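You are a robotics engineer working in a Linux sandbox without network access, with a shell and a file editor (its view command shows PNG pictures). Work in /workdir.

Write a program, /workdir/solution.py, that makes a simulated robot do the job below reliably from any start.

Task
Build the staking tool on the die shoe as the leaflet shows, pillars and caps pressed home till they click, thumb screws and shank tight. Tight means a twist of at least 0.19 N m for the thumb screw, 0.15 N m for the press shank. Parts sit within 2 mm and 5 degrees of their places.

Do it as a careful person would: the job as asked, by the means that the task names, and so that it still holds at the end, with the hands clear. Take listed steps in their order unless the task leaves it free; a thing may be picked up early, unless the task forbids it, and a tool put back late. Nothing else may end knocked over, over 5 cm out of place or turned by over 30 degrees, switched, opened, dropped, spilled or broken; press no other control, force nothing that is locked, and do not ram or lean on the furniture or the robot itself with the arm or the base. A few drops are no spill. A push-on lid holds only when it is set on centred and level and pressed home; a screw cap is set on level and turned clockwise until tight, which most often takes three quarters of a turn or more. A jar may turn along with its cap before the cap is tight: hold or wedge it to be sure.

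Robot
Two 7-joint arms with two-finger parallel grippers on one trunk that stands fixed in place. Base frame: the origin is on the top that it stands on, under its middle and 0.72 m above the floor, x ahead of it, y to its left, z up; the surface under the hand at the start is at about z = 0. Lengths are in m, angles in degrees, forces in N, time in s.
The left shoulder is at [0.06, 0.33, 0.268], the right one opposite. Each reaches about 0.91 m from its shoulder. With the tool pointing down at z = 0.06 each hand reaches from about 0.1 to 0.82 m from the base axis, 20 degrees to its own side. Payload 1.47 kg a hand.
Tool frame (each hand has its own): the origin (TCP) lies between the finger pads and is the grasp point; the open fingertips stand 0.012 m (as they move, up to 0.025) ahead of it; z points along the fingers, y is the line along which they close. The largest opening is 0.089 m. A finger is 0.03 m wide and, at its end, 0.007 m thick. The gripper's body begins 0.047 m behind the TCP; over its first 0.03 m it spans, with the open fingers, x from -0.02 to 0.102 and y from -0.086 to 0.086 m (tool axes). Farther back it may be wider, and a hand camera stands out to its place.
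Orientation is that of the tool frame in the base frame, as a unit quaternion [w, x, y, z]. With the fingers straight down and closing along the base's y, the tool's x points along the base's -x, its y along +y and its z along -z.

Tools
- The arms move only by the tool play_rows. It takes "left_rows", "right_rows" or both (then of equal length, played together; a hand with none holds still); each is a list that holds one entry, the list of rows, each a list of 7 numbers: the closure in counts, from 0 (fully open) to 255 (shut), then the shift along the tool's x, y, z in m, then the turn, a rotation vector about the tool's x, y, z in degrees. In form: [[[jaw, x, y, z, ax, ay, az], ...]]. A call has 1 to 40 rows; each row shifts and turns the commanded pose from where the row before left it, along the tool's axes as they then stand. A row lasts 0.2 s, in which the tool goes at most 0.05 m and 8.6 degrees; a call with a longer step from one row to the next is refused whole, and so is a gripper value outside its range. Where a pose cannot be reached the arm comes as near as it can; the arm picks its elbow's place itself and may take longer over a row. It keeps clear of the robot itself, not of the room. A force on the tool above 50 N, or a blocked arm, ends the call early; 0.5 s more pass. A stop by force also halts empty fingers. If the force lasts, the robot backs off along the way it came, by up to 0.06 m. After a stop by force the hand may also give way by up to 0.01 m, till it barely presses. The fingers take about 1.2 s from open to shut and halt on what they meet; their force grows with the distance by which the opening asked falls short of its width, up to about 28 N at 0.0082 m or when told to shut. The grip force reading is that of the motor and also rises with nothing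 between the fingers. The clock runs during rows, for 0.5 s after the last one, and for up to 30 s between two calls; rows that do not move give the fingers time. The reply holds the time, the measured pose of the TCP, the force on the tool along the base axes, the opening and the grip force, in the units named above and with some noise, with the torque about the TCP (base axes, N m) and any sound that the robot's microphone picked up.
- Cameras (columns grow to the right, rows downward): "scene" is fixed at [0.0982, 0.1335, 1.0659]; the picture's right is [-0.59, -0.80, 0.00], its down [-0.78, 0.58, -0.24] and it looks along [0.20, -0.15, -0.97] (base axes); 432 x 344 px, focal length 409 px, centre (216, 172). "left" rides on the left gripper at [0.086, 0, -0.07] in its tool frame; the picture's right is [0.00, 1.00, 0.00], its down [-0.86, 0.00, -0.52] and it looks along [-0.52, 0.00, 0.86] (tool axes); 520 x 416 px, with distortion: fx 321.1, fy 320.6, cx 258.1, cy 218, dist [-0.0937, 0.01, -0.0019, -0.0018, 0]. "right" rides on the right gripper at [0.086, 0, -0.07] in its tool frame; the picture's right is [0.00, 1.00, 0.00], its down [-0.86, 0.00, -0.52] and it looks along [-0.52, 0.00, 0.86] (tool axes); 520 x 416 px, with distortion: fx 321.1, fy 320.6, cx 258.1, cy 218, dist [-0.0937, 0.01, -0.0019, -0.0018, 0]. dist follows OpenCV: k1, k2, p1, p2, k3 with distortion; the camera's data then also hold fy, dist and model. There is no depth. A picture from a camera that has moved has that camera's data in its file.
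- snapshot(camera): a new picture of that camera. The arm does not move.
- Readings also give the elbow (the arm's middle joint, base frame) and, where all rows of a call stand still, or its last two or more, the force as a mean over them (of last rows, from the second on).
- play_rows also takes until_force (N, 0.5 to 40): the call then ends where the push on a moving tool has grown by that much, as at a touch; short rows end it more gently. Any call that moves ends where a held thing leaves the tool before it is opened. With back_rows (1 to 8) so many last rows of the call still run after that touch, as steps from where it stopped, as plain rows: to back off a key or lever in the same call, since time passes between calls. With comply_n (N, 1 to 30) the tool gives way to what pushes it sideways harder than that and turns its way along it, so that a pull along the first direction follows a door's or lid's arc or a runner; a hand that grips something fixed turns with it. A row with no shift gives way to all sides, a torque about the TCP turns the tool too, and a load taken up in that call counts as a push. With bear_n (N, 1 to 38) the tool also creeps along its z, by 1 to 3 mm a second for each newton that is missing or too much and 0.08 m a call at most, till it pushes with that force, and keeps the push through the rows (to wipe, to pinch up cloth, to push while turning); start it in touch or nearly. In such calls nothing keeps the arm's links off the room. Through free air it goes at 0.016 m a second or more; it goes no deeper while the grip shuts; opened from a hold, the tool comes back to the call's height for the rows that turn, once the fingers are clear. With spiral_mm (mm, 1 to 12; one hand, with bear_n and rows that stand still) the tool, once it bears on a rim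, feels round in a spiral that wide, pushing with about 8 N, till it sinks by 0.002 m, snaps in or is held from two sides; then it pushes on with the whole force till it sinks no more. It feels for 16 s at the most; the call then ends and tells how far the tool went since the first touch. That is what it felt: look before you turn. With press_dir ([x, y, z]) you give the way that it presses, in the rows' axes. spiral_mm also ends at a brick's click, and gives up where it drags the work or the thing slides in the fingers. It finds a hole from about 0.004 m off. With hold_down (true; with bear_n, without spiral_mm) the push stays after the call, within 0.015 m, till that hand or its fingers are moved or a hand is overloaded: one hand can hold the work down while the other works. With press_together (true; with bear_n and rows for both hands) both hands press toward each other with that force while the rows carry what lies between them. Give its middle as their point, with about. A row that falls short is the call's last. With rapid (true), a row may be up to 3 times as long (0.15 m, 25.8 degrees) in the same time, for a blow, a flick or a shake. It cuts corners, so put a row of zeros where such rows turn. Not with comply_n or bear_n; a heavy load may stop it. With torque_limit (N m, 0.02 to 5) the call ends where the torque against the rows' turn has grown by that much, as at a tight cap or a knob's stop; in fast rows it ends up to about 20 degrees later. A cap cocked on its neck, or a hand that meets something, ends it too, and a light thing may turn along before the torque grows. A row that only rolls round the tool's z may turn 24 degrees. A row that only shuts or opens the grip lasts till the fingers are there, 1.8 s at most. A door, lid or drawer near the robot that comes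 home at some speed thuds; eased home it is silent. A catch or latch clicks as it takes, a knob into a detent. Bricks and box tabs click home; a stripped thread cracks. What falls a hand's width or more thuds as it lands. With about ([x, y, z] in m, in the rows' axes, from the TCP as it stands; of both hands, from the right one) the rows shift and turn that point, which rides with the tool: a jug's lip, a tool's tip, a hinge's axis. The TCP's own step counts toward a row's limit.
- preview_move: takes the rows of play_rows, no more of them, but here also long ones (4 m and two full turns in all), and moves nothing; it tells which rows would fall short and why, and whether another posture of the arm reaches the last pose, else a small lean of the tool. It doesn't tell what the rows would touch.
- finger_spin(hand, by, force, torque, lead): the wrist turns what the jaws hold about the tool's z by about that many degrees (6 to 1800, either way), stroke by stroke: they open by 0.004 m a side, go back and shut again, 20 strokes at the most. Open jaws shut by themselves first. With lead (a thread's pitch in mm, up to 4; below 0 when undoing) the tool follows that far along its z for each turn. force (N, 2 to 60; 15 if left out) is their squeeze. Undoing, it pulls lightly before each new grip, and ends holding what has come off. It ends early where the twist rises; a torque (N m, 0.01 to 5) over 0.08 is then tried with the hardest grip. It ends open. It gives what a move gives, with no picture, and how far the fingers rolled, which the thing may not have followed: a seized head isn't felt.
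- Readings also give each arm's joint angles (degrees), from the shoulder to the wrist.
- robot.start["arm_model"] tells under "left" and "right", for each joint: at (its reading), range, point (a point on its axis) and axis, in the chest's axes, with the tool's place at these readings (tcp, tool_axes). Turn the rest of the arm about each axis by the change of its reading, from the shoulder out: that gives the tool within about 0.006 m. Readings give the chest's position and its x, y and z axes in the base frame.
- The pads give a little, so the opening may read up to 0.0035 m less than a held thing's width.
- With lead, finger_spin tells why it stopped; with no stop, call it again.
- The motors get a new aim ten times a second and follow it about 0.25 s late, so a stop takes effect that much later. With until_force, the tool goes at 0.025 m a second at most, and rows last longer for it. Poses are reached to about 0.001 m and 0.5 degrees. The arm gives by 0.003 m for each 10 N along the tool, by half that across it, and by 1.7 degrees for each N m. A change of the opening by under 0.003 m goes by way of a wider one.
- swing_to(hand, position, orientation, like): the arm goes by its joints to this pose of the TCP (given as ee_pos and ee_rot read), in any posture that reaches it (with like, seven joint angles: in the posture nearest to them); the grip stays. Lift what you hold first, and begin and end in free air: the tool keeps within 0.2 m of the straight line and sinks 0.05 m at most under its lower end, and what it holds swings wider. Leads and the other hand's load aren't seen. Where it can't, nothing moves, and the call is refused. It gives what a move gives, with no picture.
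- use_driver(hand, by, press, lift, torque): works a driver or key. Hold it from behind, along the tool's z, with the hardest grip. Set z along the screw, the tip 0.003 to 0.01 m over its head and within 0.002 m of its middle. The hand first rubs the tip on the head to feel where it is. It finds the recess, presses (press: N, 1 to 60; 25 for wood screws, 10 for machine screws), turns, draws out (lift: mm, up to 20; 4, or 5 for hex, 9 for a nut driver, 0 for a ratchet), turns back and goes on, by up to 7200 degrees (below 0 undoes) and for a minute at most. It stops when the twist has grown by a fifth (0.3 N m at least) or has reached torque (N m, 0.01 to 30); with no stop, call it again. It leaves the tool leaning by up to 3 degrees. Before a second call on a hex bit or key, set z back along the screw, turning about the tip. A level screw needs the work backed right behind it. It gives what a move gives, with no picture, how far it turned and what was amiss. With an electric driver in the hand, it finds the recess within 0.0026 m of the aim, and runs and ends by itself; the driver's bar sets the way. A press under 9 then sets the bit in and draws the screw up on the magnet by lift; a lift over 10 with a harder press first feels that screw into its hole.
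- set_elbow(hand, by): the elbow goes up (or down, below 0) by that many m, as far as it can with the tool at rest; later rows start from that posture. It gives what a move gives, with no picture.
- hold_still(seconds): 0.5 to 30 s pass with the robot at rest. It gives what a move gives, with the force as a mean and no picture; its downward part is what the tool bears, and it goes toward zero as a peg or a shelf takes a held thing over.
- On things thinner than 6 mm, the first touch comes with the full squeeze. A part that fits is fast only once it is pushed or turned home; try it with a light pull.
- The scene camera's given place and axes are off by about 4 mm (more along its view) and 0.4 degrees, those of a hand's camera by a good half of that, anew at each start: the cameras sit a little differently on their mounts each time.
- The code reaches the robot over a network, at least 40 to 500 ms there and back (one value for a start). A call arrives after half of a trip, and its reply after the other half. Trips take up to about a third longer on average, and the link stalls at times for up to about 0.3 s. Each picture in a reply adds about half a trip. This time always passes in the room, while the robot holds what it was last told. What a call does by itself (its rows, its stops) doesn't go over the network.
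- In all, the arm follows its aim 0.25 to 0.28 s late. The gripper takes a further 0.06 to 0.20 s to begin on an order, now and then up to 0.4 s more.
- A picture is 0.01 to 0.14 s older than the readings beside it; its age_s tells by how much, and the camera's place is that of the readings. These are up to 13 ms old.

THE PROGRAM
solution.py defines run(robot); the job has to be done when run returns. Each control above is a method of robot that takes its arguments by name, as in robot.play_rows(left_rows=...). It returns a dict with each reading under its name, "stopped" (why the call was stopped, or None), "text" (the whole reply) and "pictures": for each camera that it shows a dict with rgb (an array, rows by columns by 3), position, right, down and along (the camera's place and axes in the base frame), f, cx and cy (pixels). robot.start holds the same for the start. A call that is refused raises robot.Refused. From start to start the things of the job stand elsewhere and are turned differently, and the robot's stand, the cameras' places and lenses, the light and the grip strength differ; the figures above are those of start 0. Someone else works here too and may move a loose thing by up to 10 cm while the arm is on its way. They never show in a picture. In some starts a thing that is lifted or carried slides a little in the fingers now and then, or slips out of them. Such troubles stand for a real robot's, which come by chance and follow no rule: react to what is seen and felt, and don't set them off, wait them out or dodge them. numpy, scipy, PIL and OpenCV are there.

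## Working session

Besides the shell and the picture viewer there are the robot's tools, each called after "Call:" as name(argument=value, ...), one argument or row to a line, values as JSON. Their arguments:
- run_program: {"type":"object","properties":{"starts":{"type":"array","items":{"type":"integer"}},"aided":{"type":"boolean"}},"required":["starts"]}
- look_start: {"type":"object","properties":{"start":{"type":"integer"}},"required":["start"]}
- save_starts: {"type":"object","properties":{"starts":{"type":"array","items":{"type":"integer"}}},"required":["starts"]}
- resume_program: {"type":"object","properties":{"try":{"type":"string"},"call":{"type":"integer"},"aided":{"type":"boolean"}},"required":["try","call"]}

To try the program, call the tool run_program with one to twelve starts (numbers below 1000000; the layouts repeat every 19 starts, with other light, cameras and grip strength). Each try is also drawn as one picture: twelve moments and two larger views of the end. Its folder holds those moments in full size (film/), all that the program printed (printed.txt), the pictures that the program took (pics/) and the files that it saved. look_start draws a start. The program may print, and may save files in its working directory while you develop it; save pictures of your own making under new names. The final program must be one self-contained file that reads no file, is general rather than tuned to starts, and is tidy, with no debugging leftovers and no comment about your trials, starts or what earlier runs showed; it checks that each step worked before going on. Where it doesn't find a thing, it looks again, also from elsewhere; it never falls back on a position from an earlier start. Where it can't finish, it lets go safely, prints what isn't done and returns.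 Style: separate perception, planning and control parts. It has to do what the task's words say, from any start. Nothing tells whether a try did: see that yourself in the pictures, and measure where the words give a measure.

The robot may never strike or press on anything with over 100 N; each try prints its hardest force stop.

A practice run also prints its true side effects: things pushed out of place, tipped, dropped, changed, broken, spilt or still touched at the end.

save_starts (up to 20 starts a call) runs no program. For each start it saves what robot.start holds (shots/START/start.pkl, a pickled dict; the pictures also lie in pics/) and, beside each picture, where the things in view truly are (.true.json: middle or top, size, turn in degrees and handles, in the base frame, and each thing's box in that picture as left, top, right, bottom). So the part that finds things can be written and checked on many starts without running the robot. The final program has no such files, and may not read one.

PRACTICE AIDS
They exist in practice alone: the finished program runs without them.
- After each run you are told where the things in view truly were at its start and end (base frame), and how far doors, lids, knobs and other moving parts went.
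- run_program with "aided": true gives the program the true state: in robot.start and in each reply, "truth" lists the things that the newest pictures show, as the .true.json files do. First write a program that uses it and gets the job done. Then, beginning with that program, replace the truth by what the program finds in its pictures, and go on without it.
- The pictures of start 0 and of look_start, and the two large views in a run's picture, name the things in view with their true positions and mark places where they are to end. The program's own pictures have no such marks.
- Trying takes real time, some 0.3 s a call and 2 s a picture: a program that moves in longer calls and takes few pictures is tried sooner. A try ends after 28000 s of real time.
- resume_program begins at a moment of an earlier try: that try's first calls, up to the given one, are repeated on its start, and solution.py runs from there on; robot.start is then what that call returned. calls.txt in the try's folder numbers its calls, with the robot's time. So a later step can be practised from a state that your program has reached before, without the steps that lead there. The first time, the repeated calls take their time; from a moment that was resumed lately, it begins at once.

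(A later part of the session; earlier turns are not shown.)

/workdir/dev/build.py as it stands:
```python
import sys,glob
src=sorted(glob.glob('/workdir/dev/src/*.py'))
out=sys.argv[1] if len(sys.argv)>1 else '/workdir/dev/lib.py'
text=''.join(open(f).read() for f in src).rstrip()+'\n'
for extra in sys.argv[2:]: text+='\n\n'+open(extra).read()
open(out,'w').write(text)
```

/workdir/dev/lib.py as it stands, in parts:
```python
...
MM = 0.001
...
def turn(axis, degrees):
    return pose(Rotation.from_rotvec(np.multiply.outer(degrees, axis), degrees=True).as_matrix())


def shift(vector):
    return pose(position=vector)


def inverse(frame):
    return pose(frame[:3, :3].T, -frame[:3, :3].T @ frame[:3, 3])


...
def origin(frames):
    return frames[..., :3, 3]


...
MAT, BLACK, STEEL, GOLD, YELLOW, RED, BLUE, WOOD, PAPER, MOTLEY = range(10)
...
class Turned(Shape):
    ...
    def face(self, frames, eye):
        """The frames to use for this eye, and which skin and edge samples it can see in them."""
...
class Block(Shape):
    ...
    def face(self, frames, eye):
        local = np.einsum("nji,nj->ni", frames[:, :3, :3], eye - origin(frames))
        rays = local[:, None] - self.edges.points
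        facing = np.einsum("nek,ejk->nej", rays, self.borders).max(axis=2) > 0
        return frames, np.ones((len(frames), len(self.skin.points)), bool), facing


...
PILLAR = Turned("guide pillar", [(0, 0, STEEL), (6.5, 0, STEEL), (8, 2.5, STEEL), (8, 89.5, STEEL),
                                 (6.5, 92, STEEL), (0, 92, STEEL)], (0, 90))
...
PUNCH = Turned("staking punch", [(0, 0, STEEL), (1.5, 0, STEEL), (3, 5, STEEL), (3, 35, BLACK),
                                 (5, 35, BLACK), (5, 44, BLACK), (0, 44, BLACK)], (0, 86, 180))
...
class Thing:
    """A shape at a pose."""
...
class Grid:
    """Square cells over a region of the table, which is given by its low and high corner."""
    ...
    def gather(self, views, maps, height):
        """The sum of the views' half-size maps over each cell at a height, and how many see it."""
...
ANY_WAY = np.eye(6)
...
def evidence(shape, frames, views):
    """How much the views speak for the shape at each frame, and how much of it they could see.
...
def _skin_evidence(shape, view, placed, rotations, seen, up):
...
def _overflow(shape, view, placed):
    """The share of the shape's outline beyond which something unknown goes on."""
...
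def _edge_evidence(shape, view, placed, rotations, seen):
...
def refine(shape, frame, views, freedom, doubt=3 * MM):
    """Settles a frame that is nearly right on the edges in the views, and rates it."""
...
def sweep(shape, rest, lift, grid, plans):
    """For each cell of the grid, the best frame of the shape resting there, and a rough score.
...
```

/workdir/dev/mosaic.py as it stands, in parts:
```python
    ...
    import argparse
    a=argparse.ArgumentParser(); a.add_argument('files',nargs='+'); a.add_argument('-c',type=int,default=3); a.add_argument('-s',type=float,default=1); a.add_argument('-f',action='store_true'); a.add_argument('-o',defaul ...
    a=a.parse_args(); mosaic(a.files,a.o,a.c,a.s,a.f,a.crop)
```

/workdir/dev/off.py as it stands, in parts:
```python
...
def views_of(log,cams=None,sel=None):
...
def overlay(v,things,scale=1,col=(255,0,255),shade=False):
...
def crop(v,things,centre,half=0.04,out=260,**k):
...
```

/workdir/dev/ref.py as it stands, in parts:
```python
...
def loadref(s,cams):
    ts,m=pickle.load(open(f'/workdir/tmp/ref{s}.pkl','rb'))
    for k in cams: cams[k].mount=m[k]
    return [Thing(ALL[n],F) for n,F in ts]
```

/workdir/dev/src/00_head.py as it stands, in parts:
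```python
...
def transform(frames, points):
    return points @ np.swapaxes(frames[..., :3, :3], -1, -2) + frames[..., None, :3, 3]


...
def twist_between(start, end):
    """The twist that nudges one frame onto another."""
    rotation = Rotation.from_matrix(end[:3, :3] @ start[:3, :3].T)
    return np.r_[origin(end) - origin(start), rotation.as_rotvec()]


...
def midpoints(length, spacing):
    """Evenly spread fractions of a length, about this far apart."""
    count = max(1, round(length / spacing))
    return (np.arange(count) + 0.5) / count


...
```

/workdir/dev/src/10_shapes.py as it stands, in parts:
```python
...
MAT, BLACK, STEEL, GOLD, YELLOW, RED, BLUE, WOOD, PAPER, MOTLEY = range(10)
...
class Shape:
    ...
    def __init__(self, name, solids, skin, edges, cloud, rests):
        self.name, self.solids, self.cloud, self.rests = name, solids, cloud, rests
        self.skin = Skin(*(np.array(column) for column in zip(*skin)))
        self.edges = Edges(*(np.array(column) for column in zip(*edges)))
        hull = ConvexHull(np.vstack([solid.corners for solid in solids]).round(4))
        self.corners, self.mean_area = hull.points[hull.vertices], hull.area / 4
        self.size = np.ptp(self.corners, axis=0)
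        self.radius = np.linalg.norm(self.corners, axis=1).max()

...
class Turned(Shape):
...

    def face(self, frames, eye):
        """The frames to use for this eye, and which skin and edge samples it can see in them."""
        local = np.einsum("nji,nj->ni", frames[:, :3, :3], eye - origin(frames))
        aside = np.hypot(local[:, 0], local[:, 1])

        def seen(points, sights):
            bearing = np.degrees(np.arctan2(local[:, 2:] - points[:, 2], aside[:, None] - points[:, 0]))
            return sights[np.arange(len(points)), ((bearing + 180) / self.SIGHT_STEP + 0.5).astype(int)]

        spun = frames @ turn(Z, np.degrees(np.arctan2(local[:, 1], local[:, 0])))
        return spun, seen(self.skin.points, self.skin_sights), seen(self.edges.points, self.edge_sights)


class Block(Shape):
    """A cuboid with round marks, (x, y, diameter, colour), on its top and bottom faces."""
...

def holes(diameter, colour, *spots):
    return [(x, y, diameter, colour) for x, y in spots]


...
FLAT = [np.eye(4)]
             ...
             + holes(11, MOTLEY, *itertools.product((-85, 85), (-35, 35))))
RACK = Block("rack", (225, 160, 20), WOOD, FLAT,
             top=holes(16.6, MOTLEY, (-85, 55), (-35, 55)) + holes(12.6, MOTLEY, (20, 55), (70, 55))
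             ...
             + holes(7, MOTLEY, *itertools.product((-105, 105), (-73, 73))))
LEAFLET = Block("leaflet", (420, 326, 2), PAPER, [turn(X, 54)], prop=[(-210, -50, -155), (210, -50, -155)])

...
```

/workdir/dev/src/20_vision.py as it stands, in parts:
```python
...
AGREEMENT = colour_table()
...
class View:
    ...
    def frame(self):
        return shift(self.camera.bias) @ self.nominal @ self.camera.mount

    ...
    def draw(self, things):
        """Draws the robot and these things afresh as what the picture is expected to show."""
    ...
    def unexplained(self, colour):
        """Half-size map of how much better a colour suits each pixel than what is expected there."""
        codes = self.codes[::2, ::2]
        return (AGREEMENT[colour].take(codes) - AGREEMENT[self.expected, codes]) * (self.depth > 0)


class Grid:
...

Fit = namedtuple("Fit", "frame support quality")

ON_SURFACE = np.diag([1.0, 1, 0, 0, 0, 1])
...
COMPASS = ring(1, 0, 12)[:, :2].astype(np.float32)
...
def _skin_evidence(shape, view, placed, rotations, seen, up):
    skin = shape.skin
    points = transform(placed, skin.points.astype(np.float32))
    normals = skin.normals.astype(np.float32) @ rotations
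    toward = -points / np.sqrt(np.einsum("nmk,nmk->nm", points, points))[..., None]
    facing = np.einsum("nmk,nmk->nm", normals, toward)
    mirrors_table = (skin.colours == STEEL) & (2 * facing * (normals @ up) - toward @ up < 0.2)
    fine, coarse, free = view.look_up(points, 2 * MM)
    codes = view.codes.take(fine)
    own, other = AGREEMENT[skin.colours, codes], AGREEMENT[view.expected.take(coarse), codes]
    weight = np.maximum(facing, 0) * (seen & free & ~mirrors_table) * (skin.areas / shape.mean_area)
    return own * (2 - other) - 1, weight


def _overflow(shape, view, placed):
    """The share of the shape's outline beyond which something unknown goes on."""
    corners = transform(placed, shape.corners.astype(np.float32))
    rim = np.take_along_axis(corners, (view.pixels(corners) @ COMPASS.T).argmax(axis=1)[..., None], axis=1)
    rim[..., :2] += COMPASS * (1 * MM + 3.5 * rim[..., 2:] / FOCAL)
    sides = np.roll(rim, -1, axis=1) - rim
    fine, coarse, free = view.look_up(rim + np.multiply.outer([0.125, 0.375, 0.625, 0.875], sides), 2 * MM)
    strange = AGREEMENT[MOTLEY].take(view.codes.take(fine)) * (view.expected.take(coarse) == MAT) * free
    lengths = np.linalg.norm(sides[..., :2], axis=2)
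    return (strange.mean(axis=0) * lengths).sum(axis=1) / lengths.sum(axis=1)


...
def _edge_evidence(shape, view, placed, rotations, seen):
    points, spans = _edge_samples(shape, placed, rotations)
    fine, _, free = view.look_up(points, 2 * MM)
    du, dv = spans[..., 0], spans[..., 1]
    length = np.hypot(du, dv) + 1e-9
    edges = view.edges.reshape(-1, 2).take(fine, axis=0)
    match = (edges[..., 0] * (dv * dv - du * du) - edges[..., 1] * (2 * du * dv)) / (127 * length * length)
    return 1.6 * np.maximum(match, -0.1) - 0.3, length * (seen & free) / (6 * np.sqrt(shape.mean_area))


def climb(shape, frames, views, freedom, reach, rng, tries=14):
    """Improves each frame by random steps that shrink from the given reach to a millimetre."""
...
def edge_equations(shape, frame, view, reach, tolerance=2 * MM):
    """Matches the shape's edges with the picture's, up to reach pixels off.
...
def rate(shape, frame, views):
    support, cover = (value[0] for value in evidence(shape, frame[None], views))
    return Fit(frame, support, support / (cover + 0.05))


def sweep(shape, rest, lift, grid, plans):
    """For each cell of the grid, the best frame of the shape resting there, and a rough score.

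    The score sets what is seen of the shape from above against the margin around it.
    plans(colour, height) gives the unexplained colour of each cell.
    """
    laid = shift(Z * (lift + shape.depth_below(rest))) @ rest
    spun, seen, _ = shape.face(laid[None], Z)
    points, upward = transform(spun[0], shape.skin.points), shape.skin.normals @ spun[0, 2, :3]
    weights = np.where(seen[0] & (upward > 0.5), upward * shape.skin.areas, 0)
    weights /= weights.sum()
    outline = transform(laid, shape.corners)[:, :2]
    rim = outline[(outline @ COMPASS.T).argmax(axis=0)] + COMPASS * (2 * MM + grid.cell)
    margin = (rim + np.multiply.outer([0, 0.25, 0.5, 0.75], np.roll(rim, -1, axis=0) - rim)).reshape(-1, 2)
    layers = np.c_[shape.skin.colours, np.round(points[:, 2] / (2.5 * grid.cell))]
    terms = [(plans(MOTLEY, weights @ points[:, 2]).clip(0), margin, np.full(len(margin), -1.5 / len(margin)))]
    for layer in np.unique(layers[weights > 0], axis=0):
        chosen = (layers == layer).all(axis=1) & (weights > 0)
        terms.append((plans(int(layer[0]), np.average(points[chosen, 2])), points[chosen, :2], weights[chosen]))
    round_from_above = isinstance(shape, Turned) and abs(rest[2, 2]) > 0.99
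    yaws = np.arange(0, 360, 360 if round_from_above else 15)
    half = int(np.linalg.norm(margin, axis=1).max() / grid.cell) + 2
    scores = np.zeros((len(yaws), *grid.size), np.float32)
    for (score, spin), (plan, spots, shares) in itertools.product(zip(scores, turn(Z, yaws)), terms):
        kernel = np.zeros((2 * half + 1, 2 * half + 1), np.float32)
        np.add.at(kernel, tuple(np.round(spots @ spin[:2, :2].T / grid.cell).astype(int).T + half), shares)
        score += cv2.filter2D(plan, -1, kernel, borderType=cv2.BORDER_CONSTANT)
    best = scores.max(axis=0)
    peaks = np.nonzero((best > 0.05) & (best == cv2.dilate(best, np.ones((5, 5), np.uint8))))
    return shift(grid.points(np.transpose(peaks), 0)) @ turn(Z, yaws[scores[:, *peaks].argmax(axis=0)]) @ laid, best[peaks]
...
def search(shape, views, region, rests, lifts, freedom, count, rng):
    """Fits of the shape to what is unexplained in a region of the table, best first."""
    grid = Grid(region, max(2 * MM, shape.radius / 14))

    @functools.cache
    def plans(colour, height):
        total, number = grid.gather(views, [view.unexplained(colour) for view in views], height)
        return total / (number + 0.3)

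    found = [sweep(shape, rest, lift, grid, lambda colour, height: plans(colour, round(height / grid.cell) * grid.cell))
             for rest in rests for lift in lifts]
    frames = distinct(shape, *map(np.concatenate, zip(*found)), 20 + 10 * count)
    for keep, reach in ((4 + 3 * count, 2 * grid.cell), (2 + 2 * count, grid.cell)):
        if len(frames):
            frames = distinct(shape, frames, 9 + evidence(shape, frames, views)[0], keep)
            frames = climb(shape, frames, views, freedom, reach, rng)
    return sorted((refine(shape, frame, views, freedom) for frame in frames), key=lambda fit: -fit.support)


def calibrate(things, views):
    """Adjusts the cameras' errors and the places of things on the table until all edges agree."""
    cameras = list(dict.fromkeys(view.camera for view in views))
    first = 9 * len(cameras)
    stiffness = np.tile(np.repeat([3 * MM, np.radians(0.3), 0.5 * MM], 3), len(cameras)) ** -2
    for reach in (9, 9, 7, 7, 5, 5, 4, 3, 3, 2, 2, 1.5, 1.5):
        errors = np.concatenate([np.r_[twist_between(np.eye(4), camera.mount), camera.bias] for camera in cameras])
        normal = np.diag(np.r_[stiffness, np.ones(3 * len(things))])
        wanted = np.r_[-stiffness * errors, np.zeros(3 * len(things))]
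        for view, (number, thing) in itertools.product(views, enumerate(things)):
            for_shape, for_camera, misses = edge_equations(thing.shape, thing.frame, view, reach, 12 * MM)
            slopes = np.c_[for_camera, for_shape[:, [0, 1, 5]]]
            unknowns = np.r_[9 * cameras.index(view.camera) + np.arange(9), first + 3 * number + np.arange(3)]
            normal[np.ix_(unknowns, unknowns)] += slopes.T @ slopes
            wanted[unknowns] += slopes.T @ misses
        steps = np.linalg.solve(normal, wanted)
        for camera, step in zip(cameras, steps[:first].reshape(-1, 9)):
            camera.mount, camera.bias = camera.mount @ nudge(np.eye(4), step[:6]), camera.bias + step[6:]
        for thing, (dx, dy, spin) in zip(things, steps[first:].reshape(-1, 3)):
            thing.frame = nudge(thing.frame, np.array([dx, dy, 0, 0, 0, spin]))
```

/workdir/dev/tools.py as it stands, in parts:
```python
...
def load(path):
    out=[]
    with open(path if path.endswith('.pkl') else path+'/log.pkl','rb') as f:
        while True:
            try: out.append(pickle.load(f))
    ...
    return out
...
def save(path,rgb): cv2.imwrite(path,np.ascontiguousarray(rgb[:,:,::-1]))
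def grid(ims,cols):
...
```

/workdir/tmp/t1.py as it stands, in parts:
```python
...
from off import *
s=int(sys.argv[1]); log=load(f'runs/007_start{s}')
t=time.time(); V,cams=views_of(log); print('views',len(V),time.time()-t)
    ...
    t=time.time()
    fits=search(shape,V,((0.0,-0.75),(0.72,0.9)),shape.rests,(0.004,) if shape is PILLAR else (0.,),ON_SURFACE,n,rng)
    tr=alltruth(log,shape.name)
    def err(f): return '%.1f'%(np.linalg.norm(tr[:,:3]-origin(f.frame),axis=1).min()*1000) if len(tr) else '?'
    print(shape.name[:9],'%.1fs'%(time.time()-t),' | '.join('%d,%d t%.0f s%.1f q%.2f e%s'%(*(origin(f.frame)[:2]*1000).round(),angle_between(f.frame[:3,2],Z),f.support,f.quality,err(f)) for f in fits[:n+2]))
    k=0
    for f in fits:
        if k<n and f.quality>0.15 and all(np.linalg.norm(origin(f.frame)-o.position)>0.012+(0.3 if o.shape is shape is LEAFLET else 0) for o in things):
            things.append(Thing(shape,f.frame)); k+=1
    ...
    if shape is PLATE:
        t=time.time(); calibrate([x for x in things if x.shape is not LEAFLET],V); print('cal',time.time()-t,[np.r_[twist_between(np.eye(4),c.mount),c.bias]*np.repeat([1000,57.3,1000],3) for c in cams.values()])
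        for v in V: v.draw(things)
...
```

```bash
cd /workdir; python - <<'E'
p='dev/src/20_vision.py'; s=open(p).read()
s=s.replace('''    """The share of the shape's outline beyond which something unknown goes on."""''','''    """The share of the shape's outline beyond which one of its colours goes on unexplained."""''')
s=s.replace('''    strange = AGREEMENT[MOTLEY].take(view.codes.take(fine)) * (view.expected.take(coarse) == MAT) * free
''','''    codes = view.codes.take(fine)
    own = np.max([AGREEMENT[colour].take(codes) for colour in shape.colours], axis=0)
    strange = np.maximum(own - AGREEMENT[view.expected.take(coarse), codes], 0) * free
''')
s=s.replace("return 1.6 * np.maximum(match, -0.1) - 0.3,","return 2 * np.maximum(match, 0) - 0.65,")
a=s.index("    weights = np.where(seen[0] & (upward > 0.5)"); b=s.index("    round_from_above =")
s=s[:a]+'''    top = seen[0] & (upward > 0.5)
    points, weights = points[top], (upward * shape.skin.areas)[top]
    layers = np.c_[shape.skin.colours[top], np.round((points[:, 2].max() - points[:, 2]) / (4 * grid.cell))]
    outline = transform(laid, shape.corners)[:, :2]
    rim = outline[(outline @ COMPASS.T).argmax(axis=0)] + COMPASS * (2 * MM + grid.cell)
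    sides = np.roll(rim, -1, axis=0) - rim
    margin = (rim + np.multiply.outer(midpoints(6, 1), sides)).reshape(-1, 2)
    lengths = np.tile(np.linalg.norm(sides, axis=1), 6)
    beside = layers[cKDTree(points[:, :2]).query(margin)[1]]
    terms = []
    for layer in np.unique(layers, axis=0):
        inside, outside = (layers == layer).all(axis=1), (beside == layer).all(axis=1)
        if weights[inside].sum() > 0.05 * weights.sum():
            terms.append((plans(int(layer[0]), points[inside, 2].mean()), np.vstack([points[inside, :2], margin[outside]]),
                          np.r_[weights[inside] / weights.sum(), -1.3 * lengths[outside] / lengths.sum()]))
'''+s[b:]
s=s.replace("360 if round_from_above else 15)","360 if round_from_above else 18)")
s=s.replace("        return total / (number + 0.3)","        return np.maximum(total / (number + 0.3), 0)")
s=s.replace("    for reach in (9, 9, 7, 7, 5, 5, 4, 3, 3, 2, 2, 1.5, 1.5):\n","    for leap, reach in ((6 * MM, 4), (4 * MM, 4), (3 * MM, 3), (0, 3), (0, 3), (0, 2), (0, 2), (0, 1.5), (0, 1.5)):\n")
s=s.replace('''            for_shape, for_camera, misses = edge_equations(thing.shape, thing.frame, view, reach, 12 * MM)
''','''            frame = climb(thing.shape, thing.frame[None], [view], ON_SURFACE, leap, rng, 40)[0] if leap else thing.frame
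            for_shape, for_camera, misses = edge_equations(thing.shape, frame, view, reach)
            misses = misses + for_shape @ twist_between(thing.frame, frame)
''').replace("def calibrate(things, views):","def calibrate(things, views, rng):")
open(p,'w').write(s)
p='dev/src/10_shapes.py'; s=open(p).read()
s=s.replace("        hull = ConvexHull(np.vstack(","        self.colours = np.unique(self.skin.colours)\n        hull = ConvexHull(np.vstack(")
open(p,'w').write(s)
p='tmp/t1.py'; s=open(p).read()
s=s.replace("""t=time.time(); calibrate([x for x in things if x.shape is not LEAFLET],V);""","""t=time.time(); [v.draw([x for x in things if x.shape is LEAFLET]) for v in V]; calibrate([x for x in things if x.shape is not LEAFLET],V,rng);""").replace("(0.72,0.9)","(0.72,1.0 if shape is LEAFLET else 0.7)").replace("(0.0,-0.75)","(0.0,-0.7)").replace("fits[:n+2]","fits[:n+1]")
open(p,'w').write(s)
E
python dev/build.py
export OMP_NUM_THREADS=1 OPENBLAS_NUM_THREADS=1; (python tmp/t1.py 1 > tmp/o1.txt 2>&1 &  python tmp/t1.py 5 > tmp/o5.txt 2>&1; wait); cat tmp/o1.txt tmp/o5.txt
```

```text
views 22 2.2854726314544678
draw 0.24441123008728027
rack 2.0s 369,451 t0 s3.7 q0.50 e? | 682,-521 t0 s0.0 q0.00 e?
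die shoe 2.3s 318,200 t0 s8.9 q0.48 e? | 178,-667 t0 s-0.6 q-0.43 e?
leaflet 2.2s 304,-509 t54 s0.5 q0.40 e? | 309,672 t54 s-0.0 q-0.15 e? | 457,695 t54 s-0.0 q-0.17 e?
backing p 2.6s 379,35 t0 s5.9 q0.48 e0.3 | 380,35 t180 s5.5 q0.44 e1.2
punch pla 2.6s 500,-201 t0 s2.4 q0.42 e4.9 | 501,-201 t180 s2.3 q0.41 e4.6
cal 10.102816104888916 [array([-0.05,  0.46,  0.12,  0.09,  0.25,  0.17, -0.11, -0.24, -0.71]), array([-0.83,  1.04, -5.54, -0.05,  0.11,  0.09,  0.11,  0.24,  0.51])]
die sprin 3.1s 303,35 t0 s5.8 q0.82 e1.2 | 173,-8 t0 s2.5 q0.73 e1.1 | 626,242 t90 s-0.5 q-0.38 e383.8
anvil blo 3.5s 405,-64 t0 s5.8 q0.81 e0.6 | 405,-64 t180 s5.2 q0.78 e0.7
thumb scr 7.1s 376,253 t0 s6.5 q0.67 e0.9 | 429,234 t0 s6.3 q0.70 e0.9 | 576,574 t180 s0.1 q0.13 e369.6
stop post 3.8s 204,448 t0 s1.1 q0.57 e1.1 | 519,-12 t180 s-1.7 q-1.28 e556.6 | 514,-31 t180 s-1.8 q-1.24 e570.0
    MISSED [557. 560.  29.   0. -25.]
pillar ca 4.3s 154,186 t0 s6.9 q0.57 e0.8 | 154,186 t180 s6.4 q0.43 e0.8 | 214,71 t0 s5.0 q0.58 e0.6
guide pil 1.6s 422,485 t0 s0.4 q0.35 e0.6 | 422,535 t0 s0.3 q0.29 e0.7 | 644,-629 t0 s-0.0 q-0.38 e1135.9
press sha 2.6s 489,397 t90 s1.2 q0.32 e1.1 | 298,636 t90 s0.2 q0.14 e306.7
staking p 4.8s 200,208 t86 s4.9 q0.36 e1.2 | 451,150 t86 s3.4 q0.33 e1.2 | 728,-111 t86 s-0.4 q-1.06 e379.0
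dowel pin 2.1s 239,376 t0 s2.8 q0.48 e1.0 | 592,367 t0 s0.1 q0.12 e1.2 | 432,702 t0 s-0.1 q-0.22 e372.6
    MISSED [593. 366.  15.   0.  34.]
views 22 1.990144968032837
draw 0.2530028820037842
rack 2.5s 321,403 t0 s3.3 q0.41 e? | 724,-542 t0 s-0.1 q-0.17 e?
die shoe 2.4s 270,153 t0 s6.4 q0.33 e? | 530,271 t0 s-0.2 q-0.04 e?
leaflet 1.8s 250,-553 t54 s0.4 q0.31 e775.7 | 455,637 t54 s0.0 q0.13 e501.8 | 601,662 t54 s0.0 q0.07 e513.0
    MISSED [577. 150. 133.   0. -90.]
backing p 2.9s 138,132 t0 s5.3 q0.37 e3.2 | 138,132 t180 s4.4 q0.30 e3.3
punch pla 2.0s 696,585 t90 s-0.2 q-0.38 e767.7 | 535,697 t90 s-0.3 q-0.41 e822.9
    MISSED [ 367. -108.    6.    0.  174.]
cal 8.259716272354126 [array([ 1.49, -3.85,  2.4 , -0.04,  0.25, -0.08,  0.11,  0.  , -0.01]), array([-0.79,  0.94,  1.74, -0.3 , -0.04,  0.02, -0.11, -0.  ,  0.27])]
die sprin 3.2s 283,-22 t0 s5.5 q0.83 e0.8 | 115,-59 t0 s2.7 q0.82 e0.9 | 115,-58 t90 s-0.4 q-0.09 e11.3
anvil blo 3.7s 286,-343 t0 s5.0 q0.81 e0.7 | 286,-343 t180 s4.7 q0.80 e0.7
thumb scr 7.2s 268,267 t72 s3.4 q0.40 e1.2 | 179,298 t0 s2.8 q0.57 e0.6 | 269,242 t90 s0.8 q0.11 e26.4
stop post 3.7s 434,358 t0 s1.1 q0.43 e1.3 | 193,507 t0 s0.8 q0.50 e0.8 | 399,579 t180 s-0.9 q-0.60 e217.8
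pillar ca 4.3s 345,87 t0 s8.1 q0.60 e0.5 | 345,87 t180 s7.0 q0.41 e0.5 | 328,-199 t0 s3.3 q0.60 e0.8
guide pil 2.1s 373,434 t0 s0.3 q0.22 e1.1 | 373,484 t0 s0.2 q0.18 e1.1 | 577,645 t0 s-0.0 q-0.07 e259.4
press sha 2.4s 397,575 t0 s1.0 q0.48 e1.0 | 319,587 t90 s-0.0 q-0.01 e80.0
staking p 5.2s 429,121 t86 s2.9 q0.29 e1.4 | 401,26 t86 s2.7 q0.30 e0.7 | 314,685 t86 s-0.4 q-0.23 e574.4
dowel pin 2.5s 383,88 t0 s2.6 q0.41 e0.7 | 238,519 t0 s0.5 q0.30 e0.9 | 235,691 t0 s-0.1 q-0.14 e171.1
```

```bash
cd /workdir; cat > tmp/a.py <<'E'
import sys; sys.path.insert(0,'dev')
from ref import *
import lib
s=5; log=load(f'runs/007_start{s}'); V,cams=views_of(log); things=loadref(s,cams)
for v in V: v.draw([])
F=shift([0.577,0.15,0.1325])@turn(Z,-90)@turn(X,54)
def parts(sh,F):
    for v in V:
        cam=inverse(v.frame); spun,a,b=sh.face(F[None],origin(v.frame)); pl=(cam@spun).astype(np.float32); R=np.swapaxes(pl[:,:3,:3],1,2)
        g1,w1=lib._skin_evidence(sh,v,pl,R,a,cam[:3,2]); g2,w2=lib._edge_evidence(sh,v,pl,R,b)
        if w1.sum()+w2.sum()>0.02: print('   ',v.i,'skin %.2f/%.2f edge %.2f/%.2f over %.2f'%((g1*w1).sum(),w1.sum(),(g2*w2).sum(),w2.sum(),lib._overflow(sh,v,pl)[0]))
parts(LEAFLET,F)
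for t in things:
    if t.shape in (PILLAR,PUNCH):
        for v in V: v.draw([x for x in things if x is not t])
        print(t.shape.name); parts(t.shape,t.frame)
for v in V: v.draw([])
ims=[]
for i in (0,11,12):
    ims.append(overlay(V[i],[Thing(LEAFLET,F)])); 
for i in (0,11,12): ims.append(cv2.resize((np.dstack([V[i].unexplained(PAPER).clip(0,1)]*3)*255).astype(np.uint8),None,fx=2,fy=2))
save('tmp/m.png',grid(ims,3))
E
python tmp/a.py
```

```text
    3 skin 0.12/0.20 edge 0.05/0.19 over 0.00
    13 skin 0.00/0.00 edge -0.02/0.04 over 0.00
    15 skin 0.00/0.00 edge -0.09/0.17 over 0.00
    17 skin 0.05/0.06 edge -0.02/0.20 over 0.00
    23 skin 0.02/0.02 edge -0.01/0.04 over 0.00
    26 skin 0.29/0.44 edge 0.08/0.27 over 0.06
    28 skin 0.31/0.35 edge 0.12/0.21 over 0.00
    30 skin 0.05/0.05 edge -0.04/0.21 over 0.19
    34 skin 0.00/0.00 edge -0.04/0.13 over 0.00
    36 skin 0.02/0.02 edge -0.09/0.16 over 0.00
    38 skin 0.04/0.04 edge -0.08/0.14 over 0.00
    40 skin 0.01/0.04 edge -0.03/0.13 over 0.00
    46 skin 0.02/0.04 edge -0.03/0.07 over 0.00
staking punch
    3 skin 0.00/0.02 edge -0.03/0.16 over 0.00
    15 skin 0.48/0.76 edge -0.14/1.52 over 0.00
    17 skin 0.35/0.40 edge -0.10/0.75 over 0.00
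    19 skin 0.40/0.77 edge -0.00/1.39 over 0.01
    23 skin 0.54/0.76 edge -0.23/1.40 over 0.09
    26 skin 0.38/0.59 edge 0.01/1.29 over 0.00
    28 skin 0.40/0.62 edge -0.14/1.36 over 0.00
    36 skin 0.54/0.77 edge -0.11/1.37 over 0.00
    38 skin 0.22/0.25 edge 0.02/0.62 over 0.00
    40 skin 0.09/0.11 edge -0.16/0.34 over 0.00
    42 skin 0.63/0.77 edge -0.17/1.39 over 0.00
    46 skin 0.54/0.78 edge -0.16/1.33 over 0.00
staking punch
    3 skin 0.39/0.59 edge 0.05/1.36 over 0.00
    13 skin 0.09/0.09 edge -0.08/0.35 over 0.00
    15 skin 0.54/0.77 edge -0.07/1.37 over 0.00
    17 skin 0.51/0.76 edge -0.14/1.27 over 0.00
    23 skin 0.52/0.57 edge -0.20/1.14 over 0.00
    26 skin 0.42/0.59 edge -0.08/1.34 over 0.00
    36 skin 0.58/0.77 edge -0.14/1.39 over 0.00
    38 skin 0.54/0.77 edge -0.14/1.36 over 0.00
    40 skin 0.31/0.42 edge -0.07/0.86 over 0.00
    42 skin 0.59/0.77 edge -0.15/1.37 over 0.00
    44 skin 0.00/0.00 edge -0.07/0.20 over 0.00
guide pillar
    28 skin 0.00/0.00 edge 0.09/0.14 over 0.00
    30 skin 0.10/0.10 edge 0.16/0.63 over 0.00
    32 skin 0.09/0.09 edge -0.02/0.82 over 0.00
guide pillar
    28 skin 0.07/0.08 edge 0.38/0.87 over 0.00
    30 skin 0.10/0.10 edge -0.05/0.63 over 0.00
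    32 skin 0.08/0.09 edge -0.02/0.88 over 0.00
    34 skin 0.02/0.02 edge 0.03/0.33 over 0.00
```

View /workdir/tmp/m.png

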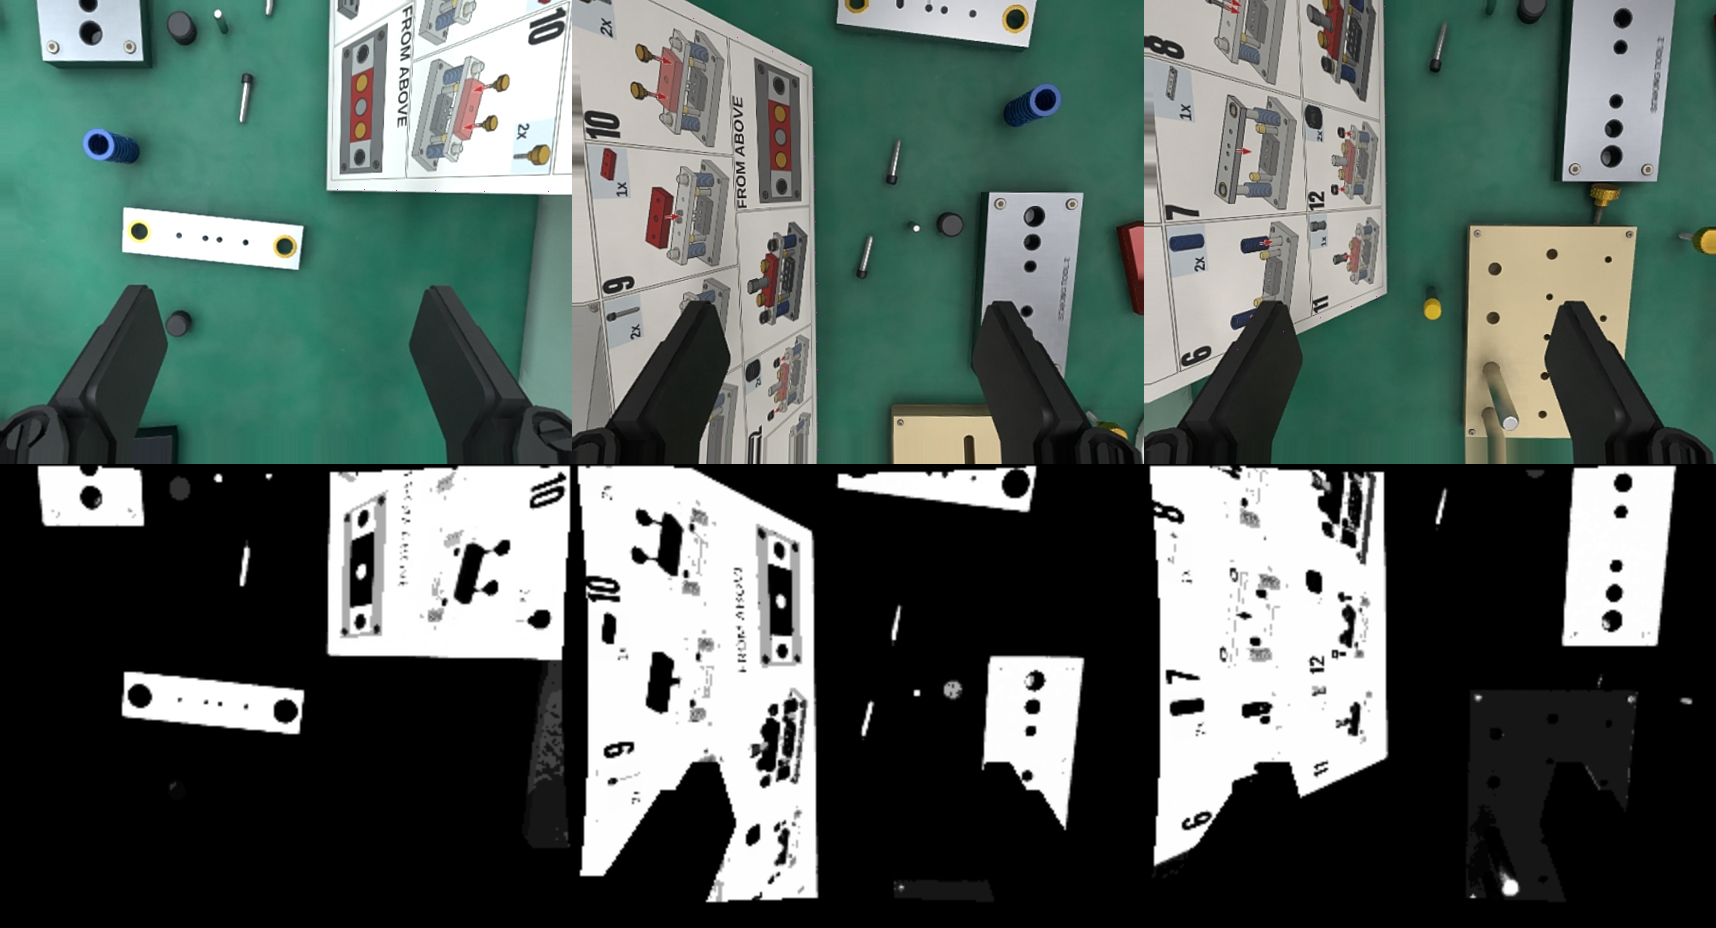

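```bash
cd /workdir; cat > tmp/a.py <<'E'
import sys; sys.path.insert(0,'dev')
from ref import *
import lib
s=5; log=load(f'runs/007_start{s}'); V,cams=views_of(log); things=loadref(s,cams)
for v in V: v.draw(things[:2])
F=shift([0.577,0.15,0.1325])@turn(Z,-90)@turn(X,54)
f=refine(LEAFLET,F,V,ON_SURFACE,10*MM); print(f.support,f.quality,twist_between(F,f.frame)*1000)
f=refine(LEAFLET,F,V,ANY_WAY,10*MM); print(f.support,f.quality,twist_between(F,f.frame)*1000)
for cell in (0.019,0.01):
    grid_=Grid(((0,-0.7),(0.72,1.0)),cell)
    def plans(c,h):
        t,n=grid_.gather(V,[v.unexplained(c) for v in V],h); return np.maximum(t/(n+0.3),0)
    fr,sc=sweep(LEAFLET,LEAFLET.rests[0],0,grid_,plans)
    for k in np.argsort(-sc)[:6]: print(cell,origin(fr[k])*1000,np.degrees(np.arctan2(fr[k][1,0],fr[k][0,0])).round(),sc[k],evidence(LEAFLET,fr[k][None],V))
save('tmp/m.png',grid([crop(V[0],[Thing(LEAFLET,F)],[0.5,-0.05,0.02],0.06,500),crop(V[11],[Thing(LEAFLET,F)],[0.5,-0.05,0.02],0.06,500),crop(V[12],[Thing(LEAFLET,F)],[0.52,0.36,0.05],0.06,500)],3))
E
python tmp/a.py
```

```text
0.26633652147778003 0.1606777039147183 [ 0.61 -0.64  0.    0.    0.   -0.17]
0.20336930873822823 0.12214344436730135 [ 0.29 -0.63 -0.52  0.51 -5.56  0.15]
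0.019 [589.   117.   132.46] 90.0 0.41443294 (array([-2.1]), array([0.34]))
0.019 [532.   136.   132.46] 108.0 0.37024206 (array([-1.26]), array([0.59]))
0.019 [ 323.   -548.    132.46] 180.0 0.33968097 (array([-0.28]), array([1.18]))
0.019 [ 247.   -548.    132.46] 180.0 0.33393002 (array([-0.32]), array([1.12]))
0.019 [ 361.   -605.    132.46] 0.0 0.33042353 (array([-1.39]), array([0.3]))
0.019 [589.   212.   132.46] 108.0 0.32428718 (array([-0.53]), array([0.28]))
0.01 [560.   150.   132.46] -90.0 0.39064384 (array([-0.43]), array([1.87]))
0.01 [ 310.   -600.    132.46] 0.0 0.3730337 (array([-1.19]), array([0.35]))
0.01 [ 300.   -550.    132.46] 180.0 0.35738856 (array([-0.24]), array([1.19]))
0.01 [ 340.   -600.    132.46] 0.0 0.34413898 (array([-1.04]), array([0.36]))
0.01 [ 250.   -550.    132.46] 180.0 0.3412922 (array([-0.25]), array([1.11]))
0.01 [ 370.   -600.    132.46] 0.0 0.33815908 (array([-1.23]), array([0.36]))
```

```bash
cd /workdir; python - <<'E'
p='dev/src/20_vision.py'; s=open(p).read()
s=s.replace("return 2 * np.maximum(match, 0) - 0.65,","return 2 * np.maximum(match, 0) - 0.35,")
s=s.replace('''    round_from_above = isinstance(shape, Turned) and abs(rest[2, 2]) > 0.99
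    yaws = np.arange(0, 360, 360 if round_from_above else 18)
''','''    yaws = shape.yaws(rest)
''')
s=s.replace("Grid(region, max(2 * MM, shape.radius / 14))","Grid(region, np.clip(shape.radius / 14, 2 * MM, 8 * MM))")
s=s.replace("key=lambda fit: -fit.support)","key=lambda fit: -fit.merit)")
s=s.replace('Fit = namedtuple("Fit", "frame support quality")','Fit = namedtuple("Fit", "frame merit quality")')
s=s.replace("return Fit(frame, support, support / (cover + 0.05))","return Fit(frame, support - 0.15 * cover, support / (cover + 0.1))")
s=s.replace('''        for view, (number, thing) in itertools.product(views, enumerate(things)):
''','''        for view, (number, thing) in sightings:
''').replace('''    for leap, reach in (''','''    sightings = [(view, entry) for view, entry in itertools.product(views, enumerate(things))
                 if evidence(entry[1].shape, entry[1].frame[None], [view])[1] > 0.3]
    for leap, reach in (''').replace("((6 * MM, 4), (4 * MM, 4), (3 * MM, 3), (0, 3),","((6 * MM, 4), (3 * MM, 3), (0, 3),").replace("leap, rng, 40)","leap, rng, 30)")
open(p,'w').write(s)
p='dev/src/10_shapes.py'; s=open(p).read()
s=s.replace('''    def face(self, frames, eye):
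        """The frames to use''','''    def yaws(self, rest):
        """The turns about the vertical in which to look for it."""
        return np.arange(0, 360, 360 if abs(rest[2, 2]) > 0.99 else 18)

    def face(self, frames, eye):
        """The frames to use''')
s=s.replace('''    def face(self, frames, eye):
        local = np.einsum("nji,nj->ni", frames[:, :3, :3], eye - origin(frames))
        rays =''','''    def yaws(self, rest):
        return np.arange(0, 180, 7.5)

    def face(self, frames, eye):
        local = np.einsum("nji,nj->ni", frames[:, :3, :3], eye - origin(frames))
        rays =''')
s=s.replace('''def holes(diameter''','''class Easel(Block):
    """A board that leans back on a prop and faces the robot."""

    def yaws(self, rest):
        return np.arange(-110, -69, 10)


def holes(diameter''').replace('LEAFLET = Block(','LEAFLET = Easel(')
s=s.replace('RACK = Block("rack", (225, 160, 20), WOOD, FLAT,','RACK = Block("rack", (225, 160, 20), WOOD, [np.eye(4), turn(Z, 180)],')
open(p,'w').write(s)
p='tmp/t1.py'; s=open(p).read()
s=s.replace("f.support","f.merit").replace("f.quality>0.15","f.quality>0.2")
s=s.replace("    print(shape.name[:9]","    print(shape.name[:7]")
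open(p,'w').write(s)
E
python dev/build.py
export OMP_NUM_THREADS=1 OPENBLAS_NUM_THREADS=1; (for s in 1 2 3; do python tmp/t1.py $s; done > tmp/o1.txt 2>&1 &  for s in 5 6 16; do python tmp/t1.py $s; done > tmp/o5.txt 2>&1; wait); cat tmp/o1.txt tmp/o5.txt | grep -v -E "^(views|draw)" | sed 's/ t0 / /g'
```

```text
rack 3.6s 369,447 s3.2 q0.56 e? | 369,444 s2.8 q0.50 e?
die sho 2.6s 318,200 s9.5 q0.66 e? | 571,-60 s-0.4 q0.05 e?
leaflet 2.9s 582,116 t54 s0.7 q0.50 e? | 173,-483 t54 s-0.2 q-0.31 e? | 624,-548 t54 s-0.4 q-0.47 e?
backing 2.6s 380,35 s6.5 q0.67 e1.2 | 380,35 t180 s5.9 q0.61 e1.1
punch p 2.8s 502,-201 s2.6 q0.60 e3.3 | 501,-201 t180 s2.6 q0.59 e4.6
cal 4.342294692993164 [array([-0.06,  0.45,  0.11,  0.08,  0.25,  0.17, -0.12, -0.24, -0.71]), array([-0.75,  1.15, -5.56, -0.02,  0.09,  0.1 ,  0.12,  0.24,  0.51])]
die spr 3.3s 303,35 s5.9 q0.97 e1.2 | 173,-8 s2.6 q0.90 e1.1 | 163,-3 t90 s-0.1 q0.12 e16.8
anvil b 3.6s 405,-64 s5.8 q0.96 e0.6 | 405,-64 t180 s5.2 q0.93 e0.7
thumb s 6.4s 376,253 s6.7 q0.84 e0.9 | 429,234 s6.5 q0.87 e0.9 | 580,587 t90 s0.1 q0.55 e383.3
stop po 3.4s 204,448 s1.3 q0.77 e1.1 | 551,555 s-0.0 q0.11 e7.2 | 435,674 t180 s-0.3 q-0.23 e167.0
    MISSED [557. 560.  29.   0. -25.]
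pillar  4.1s 154,186 s7.0 q0.73 e0.8 | 154,185 t180 s6.6 q0.59 e0.8 | 214,71 s5.0 q0.73 e0.7
guide p 1.6s 422,485 s0.5 q0.58 e0.6 | 422,535 s0.4 q0.52 e0.7 | 554,100 s0.0 q0.18 e407.0
press s 2.3s 489,397 t90 s1.4 q0.54 e1.1 | 373,642 t90 s0.3 q0.35 e271.3
staking 4.4s 200,208 t86 s5.3 q0.54 e1.4 | 451,150 t86 s4.1 q0.54 e1.0 | 505,25 s0.3 q0.46 e136.5
dowel p 2.2s 239,376 s3.5 q0.74 e1.0 | 592,367 s0.2 q0.46 e1.3 | 489,-67 s0.1 q0.19 e445.3
rack 3.5s 368,299 s6.9 q0.92 e? | 368,299 s6.0 q0.82 e?
die sho 2.5s 318,49 s11.4 q0.73 e? | 572,-65 s-0.2 q0.10 e?
leaflet 2.1s 627,46 t54 s0.2 q0.33 e? | 598,771 t54 s0.0 q0.13 e? | 192,-695 t54 s-0.1 q-0.16 e?
backing 2.1s 353,-175 s6.0 q0.91 e2.0 | 353,-175 t180 s5.5 q0.83 e2.0
punch p 2.5s 546,-239 t180 s3.4 q0.97 e1.5 | 546,-239 s3.4 q0.96 e1.5
cal 4.391897439956665 [array([-0.33,  1.15, -0.47,  0.05,  0.08,  0.08,  0.14, -0.13, -0.42]), array([ 0.56, -0.23,  1.12, -0.4 , -0.14,  0.01, -0.14,  0.13,  0.41])]
die spr 3.3s 251,-337 s3.4 q0.99 e0.6 | 396,-407 s3.2 q0.99 e0.7 | 564,0 s-0.2 q-0.13 e439.6
anvil b 4.0s 219,-8 s12.7 q0.96 e0.3 | 219,-8 t180 s11.6 q0.95 e0.2
thumb s 6.5s 207,134 s5.7 q0.81 e0.9 | 478,100 s3.1 q0.59 e0.6 | 285,-652 s-0.3 q-0.14 e776.5
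stop po 3.7s 429,66 s4.2 q0.69 e0.1 | 478,-36 s2.1 q0.70 e1.0 | 682,256 t88 s0.2 q0.56 e317.1
pillar  3.7s 351,-76 s7.3 q0.72 e0.9 | 351,-76 t180 s6.8 q0.57 e0.9 | 204,-77 s4.7 q0.74 e0.6
guide p 1.3s 423,384 s0.8 q0.57 e0.6 | 423,335 s0.5 q0.50 e0.5 | 639,254 t90 s0.2 q0.73 e233.9
press s 2.2s 486,463 s1.6 q0.67 e? | 298,489 t90 s0.2 q0.21 e?
staking 4.1s 376,81 t86 s4.1 q0.50 e0.8 | 128,251 t86 s0.8 q0.44 e1.1 | 555,-50 s0.4 q0.54 e223.0
dowel p 1.9s 127,148 s2.0 q0.80 e0.7 | 694,259 t90 s0.4 q0.66 e263.8 | 668,258 t90 s0.3 q0.48 e239.8
    MISSED [450. 159.  15.   0. 139.]
rack 3.4s 268,402 s5.3 q0.81 e? | 268,402 s4.9 q0.75 e?
die sho 2.7s 218,152 s8.5 q0.64 e? | 477,44 s0.2 q0.19 e?
leaflet 2.3s 527,150 t54 s0.7 q0.48 e? | 447,779 t54 s-0.1 q-0.15 e? | 91,-511 t54 s-0.1 q-0.39 e?
backing 2.9s 97,85 s4.9 q0.62 e1.9 | 97,85 t180 s4.4 q0.57 e1.9
punch p 2.3s 410,-174 t180 s6.2 q0.87 e3.3 | 410,-174 s6.2 q0.86 e3.3
cal 4.549573659896851 [array([-2.61, -0.83, -2.39,  0.07,  0.33,  0.12, -0.21,  0.12, -0.12]), array([-0.03,  1.18,  1.36, -0.11, -0.13, -0.14,  0.21, -0.12,  0.46])]
die spr 3.1s 369,-15 s4.1 q0.92 e0.7 | 259,-218 s2.9 q0.96 e1.2 | 471,168 s-0.2 q-0.19 e210.0
anvil b 4.0s 347,173 s10.1 q0.91 e0.6 | 346,173 t180 s9.1 q0.88 e0.5
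thumb s 6.3s 65,167 s4.0 q0.72 e1.0 | 387,344 s2.2 q0.85 e0.6 | 271,677 t90 s-0.5 q-0.38 e353.2
stop po 3.7s 143,164 s3.4 q0.68 e0.4 | 392,386 s1.7 q0.76 e1.2 | 589,362 t88 s0.0 q0.17 e200.5
pillar  3.1s 307,-30 s3.8 q0.67 e1.2 | 307,-30 t180 s3.7 q0.56 e1.2 | 361,-305 s2.4 q0.73 e1.6
guide p 1.9s 323,486 s0.8 q0.66 e0.8 | 323,436 s0.7 q0.56 e0.7 | 476,363 t90 s0.4 q0.34 e173.1
press s 2.7s 296,136 t90 s4.8 q0.55 e? | 271,588 t90 s0.4 q0.32 e?
staking 4.3s 471,520 t86 s1.4 q0.55 e1.5 | 397,480 t86 s1.3 q0.55 e1.1 | 269,674 s0.2 q0.32 e233.0
dowel p 2.1s 133,252 s2.4 q0.76 e0.7 | 382,452 s1.1 q0.75 e1.0 | 444,364 t90 s0.7 q0.36 e108.0
rack 3.5s 321,403 s3.7 q0.62 e? | 321,403 s3.5 q0.58 e?
die sho 2.8s 270,153 s7.0 q0.51 e? | 530,266 s0.0 q0.15 e?
leaflet 2.7s 582,143 t54 s0.6 q0.47 e8.7 | 579,3 t54 s-0.2 q0.03 e147.5 | 127,-633 t54 s-0.2 q-0.44 e903.3
    MISSED [577. 150. 133.   0. -90.]
backing 3.0s 138,132 s5.5 q0.53 e3.3 | 138,132 t180 s4.8 q0.47 e3.3
punch p 2.8s 369,-105 s5.6 q0.69 e3.3 | 369,-105 t180 s5.6 q0.68 e3.2
cal 4.739469051361084 [array([ 1.5 , -3.75,  2.43, -0.02,  0.24, -0.08,  0.11,  0.01, -0.05]), array([-0.77,  0.99,  1.8 , -0.28, -0.04,  0.03, -0.11, -0.01,  0.24])]
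die spr 3.1s 283,-22 s5.6 q0.99 e0.7 | 115,-59 s2.8 q0.97 e0.9 | 515,90 t90 s0.0 q0.00 e257.4
anvil b 3.0s 286,-343 s5.2 q0.98 e0.7 | 286,-343 t180 s4.8 q0.96 e0.7
thumb s 7.2s 268,267 t72 s3.7 q0.58 e1.2 | 179,298 s3.0 q0.75 e0.6 | 268,242 t90 s1.1 q0.31 e26.3
stop po 3.5s 434,358 s1.2 q0.63 e1.4 | 193,507 s1.0 q0.70 e0.8 | 321,589 t88 s0.1 q0.20 e152.8
pillar  4.0s 345,87 s8.0 q0.74 e0.5 | 345,87 t180 s7.4 q0.58 e0.5 | 328,-199 s3.2 q0.73 e0.8
guide p 1.7s 373,434 s0.5 q0.45 e1.1 | 373,484 s0.3 q0.39 e1.1 | 576,353 t90 s0.2 q0.37 e222.3
press s 2.4s 397,575 s1.1 q0.69 e1.0 | 320,585 t90 s0.1 q0.17 e79.5
staking 4.9s 429,121 t86 s3.4 q0.49 e1.4 | 401,25 t86 s3.1 q0.49 e0.7 | 504,-33 s0.4 q0.50 e119.6
dowel p 2.6s 383,88 s3.3 q0.67 e0.8 | 238,519 s0.7 q0.54 e1.0 | 482,-38 t90 s-0.0 q0.13 e161.8
rack 3.5s 368,197 s5.6 q0.74 e? | 368,197 s5.0 q0.67 e?
die sho 2.2s 318,-52 s7.0 q0.51 e? | 626,563 s0.2 q0.31 e?
leaflet 2.3s 603,-16 t54 s0.3 q0.32 e? | 621,659 t54 s-0.0 q0.05 e? | 316,772 t54 s-0.1 q-0.18 e?
backing 2.8s 133,-186 s3.5 q0.66 e2.7 | 133,-186 t180 s3.2 q0.60 e2.8
punch p 2.5s 396,-364 t180 s3.8 q0.59 e4.6 | 396,-364 s3.8 q0.59 e3.7
cal 4.603940725326538 [array([-0.49,  2.84, -0.87, -0.16,  0.13,  0.31, -0.17, -0.04, -0.59]), array([ 1.7 ,  0.74, -2.89,  0.08,  0.11,  0.03,  0.17,  0.04,  0.66])]
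die spr 3.1s 422,-264 s3.9 q0.99 e1.1 | 504,-261 s2.2 q0.97 e0.5 | 549,-6 s-0.1 q-0.07 e258.5
anvil b 3.8s 348,-227 s8.1 q0.96 e0.6 | 348,-227 t180 s7.3 q0.93 e0.7
thumb s 6.4s 309,-154 s6.9 q0.84 e0.8 | 233,84 s5.1 q0.86 e1.4 | 541,-133 s-0.0 q0.08 e231.6
stop po 3.9s 468,-137 s2.3 q0.64 e0.6 | 168,179 s1.3 q0.80 e1.4 | 260,635 t180 s-0.5 q-0.50 e466.2
pillar  3.8s 465,-66 s5.4 q0.68 e1.6 | 143,-73 s5.4 q0.76 e1.0 | 143,-73 t180 s5.3 q0.64 e1.0
guide p 1.5s 422,235 s0.7 q0.53 e0.7 | 422,285 s0.6 q0.53 e0.9 | 573,197 t90 s0.1 q0.24 e158.9
press s 3.1s 474,75 s2.5 q0.67 e1.0 | 475,76 t180 s0.4 q0.24 e1.2
staking 4.4s 372,-76 t86 s3.3 q0.44 e1.0 | 411,335 t86 s0.9 q0.41 e1.1 | 530,-193 s0.2 q0.34 e197.1
dowel p 2.2s 454,162 s1.1 q0.56 e0.7 | 451,300 s0.4 q0.47 e0.8 | 534,196 t90 s0.2 q0.40 e86.9
rack 3.6s 369,97 s4.7 q0.62 e? | 369,96 s4.3 q0.58 e?
die sho 2.6s 318,-152 s7.0 q0.51 e? | 579,475 s0.2 q0.24 e?
leaflet 2.4s 616,-164 t54 s0.4 q0.46 e? | 754,576 t54 s0.0 q0.11 e? | 349,748 t54 s-0.0 q0.09 e?
backing 2.1s 144,-525 s2.6 q1.01 e2.6 | 144,-525 t180 s2.3 q0.92 e2.7
punch p 3.3s 395,-311 s4.8 q0.52 e2.5 | 395,-311 t180 s4.8 q0.52 e2.5
cal 5.176124334335327 [array([ 2.3 ,  2.07, -4.38, -0.19,  0.01,  0.03, -0.13,  0.19, -0.1 ]), array([-0.42, -2.12, -1.73,  0.26,  0.03, -0.04,  0.13, -0.19,  0.59])]
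die spr 3.0s 224,-108 s9.7 q0.98 e0.2 | 447,-502 s2.4 q0.99 e0.9 | 458,-503 t90 s0.0 q0.16 e16.5
anvil b 4.3s 195,-276 s7.1 q0.96 e0.6 | 195,-276 t180 s6.4 q0.93 e0.5
thumb s 6.7s 254,-235 s5.5 q0.83 e0.7 | 564,133 s1.1 q0.81 e0.7 | 511,260 s-0.1 q0.10 e137.9
stop po 3.5s 241,256 s1.3 q0.79 e1.1 | 506,256 s0.8 q0.76 e0.9 | 251,658 t180 s-0.5 q-0.44 e403.5
pillar  2.7s 229,-515 t180 s1.9 q0.61 e0.9 | 229,-515 s1.8 q0.71 e1.0 | 386,-476 s1.7 q0.69 e1.0
guide p 1.4s 423,135 s0.6 q0.62 e0.5 | 423,185 s0.5 q0.52 e0.5 | 537,648 t90 s-0.1 q0.06 e478.6
press s 2.8s 447,-219 s4.8 q0.69 e0.8 | 373,289 t90 s0.2 q0.20 e513.7
staking 4.5s 401,-142 t86 s4.6 q0.52 e0.4 | 458,113 t86 s0.9 q0.37 e0.8 | 554,-347 s0.3 q0.47 e256.2
dowel p 2.0s 203,-9 s2.7 q0.81 e0.6 | 477,51 s1.4 q0.71 e1.0 | 568,43 t90 s0.2 q0.53 e92.4
```

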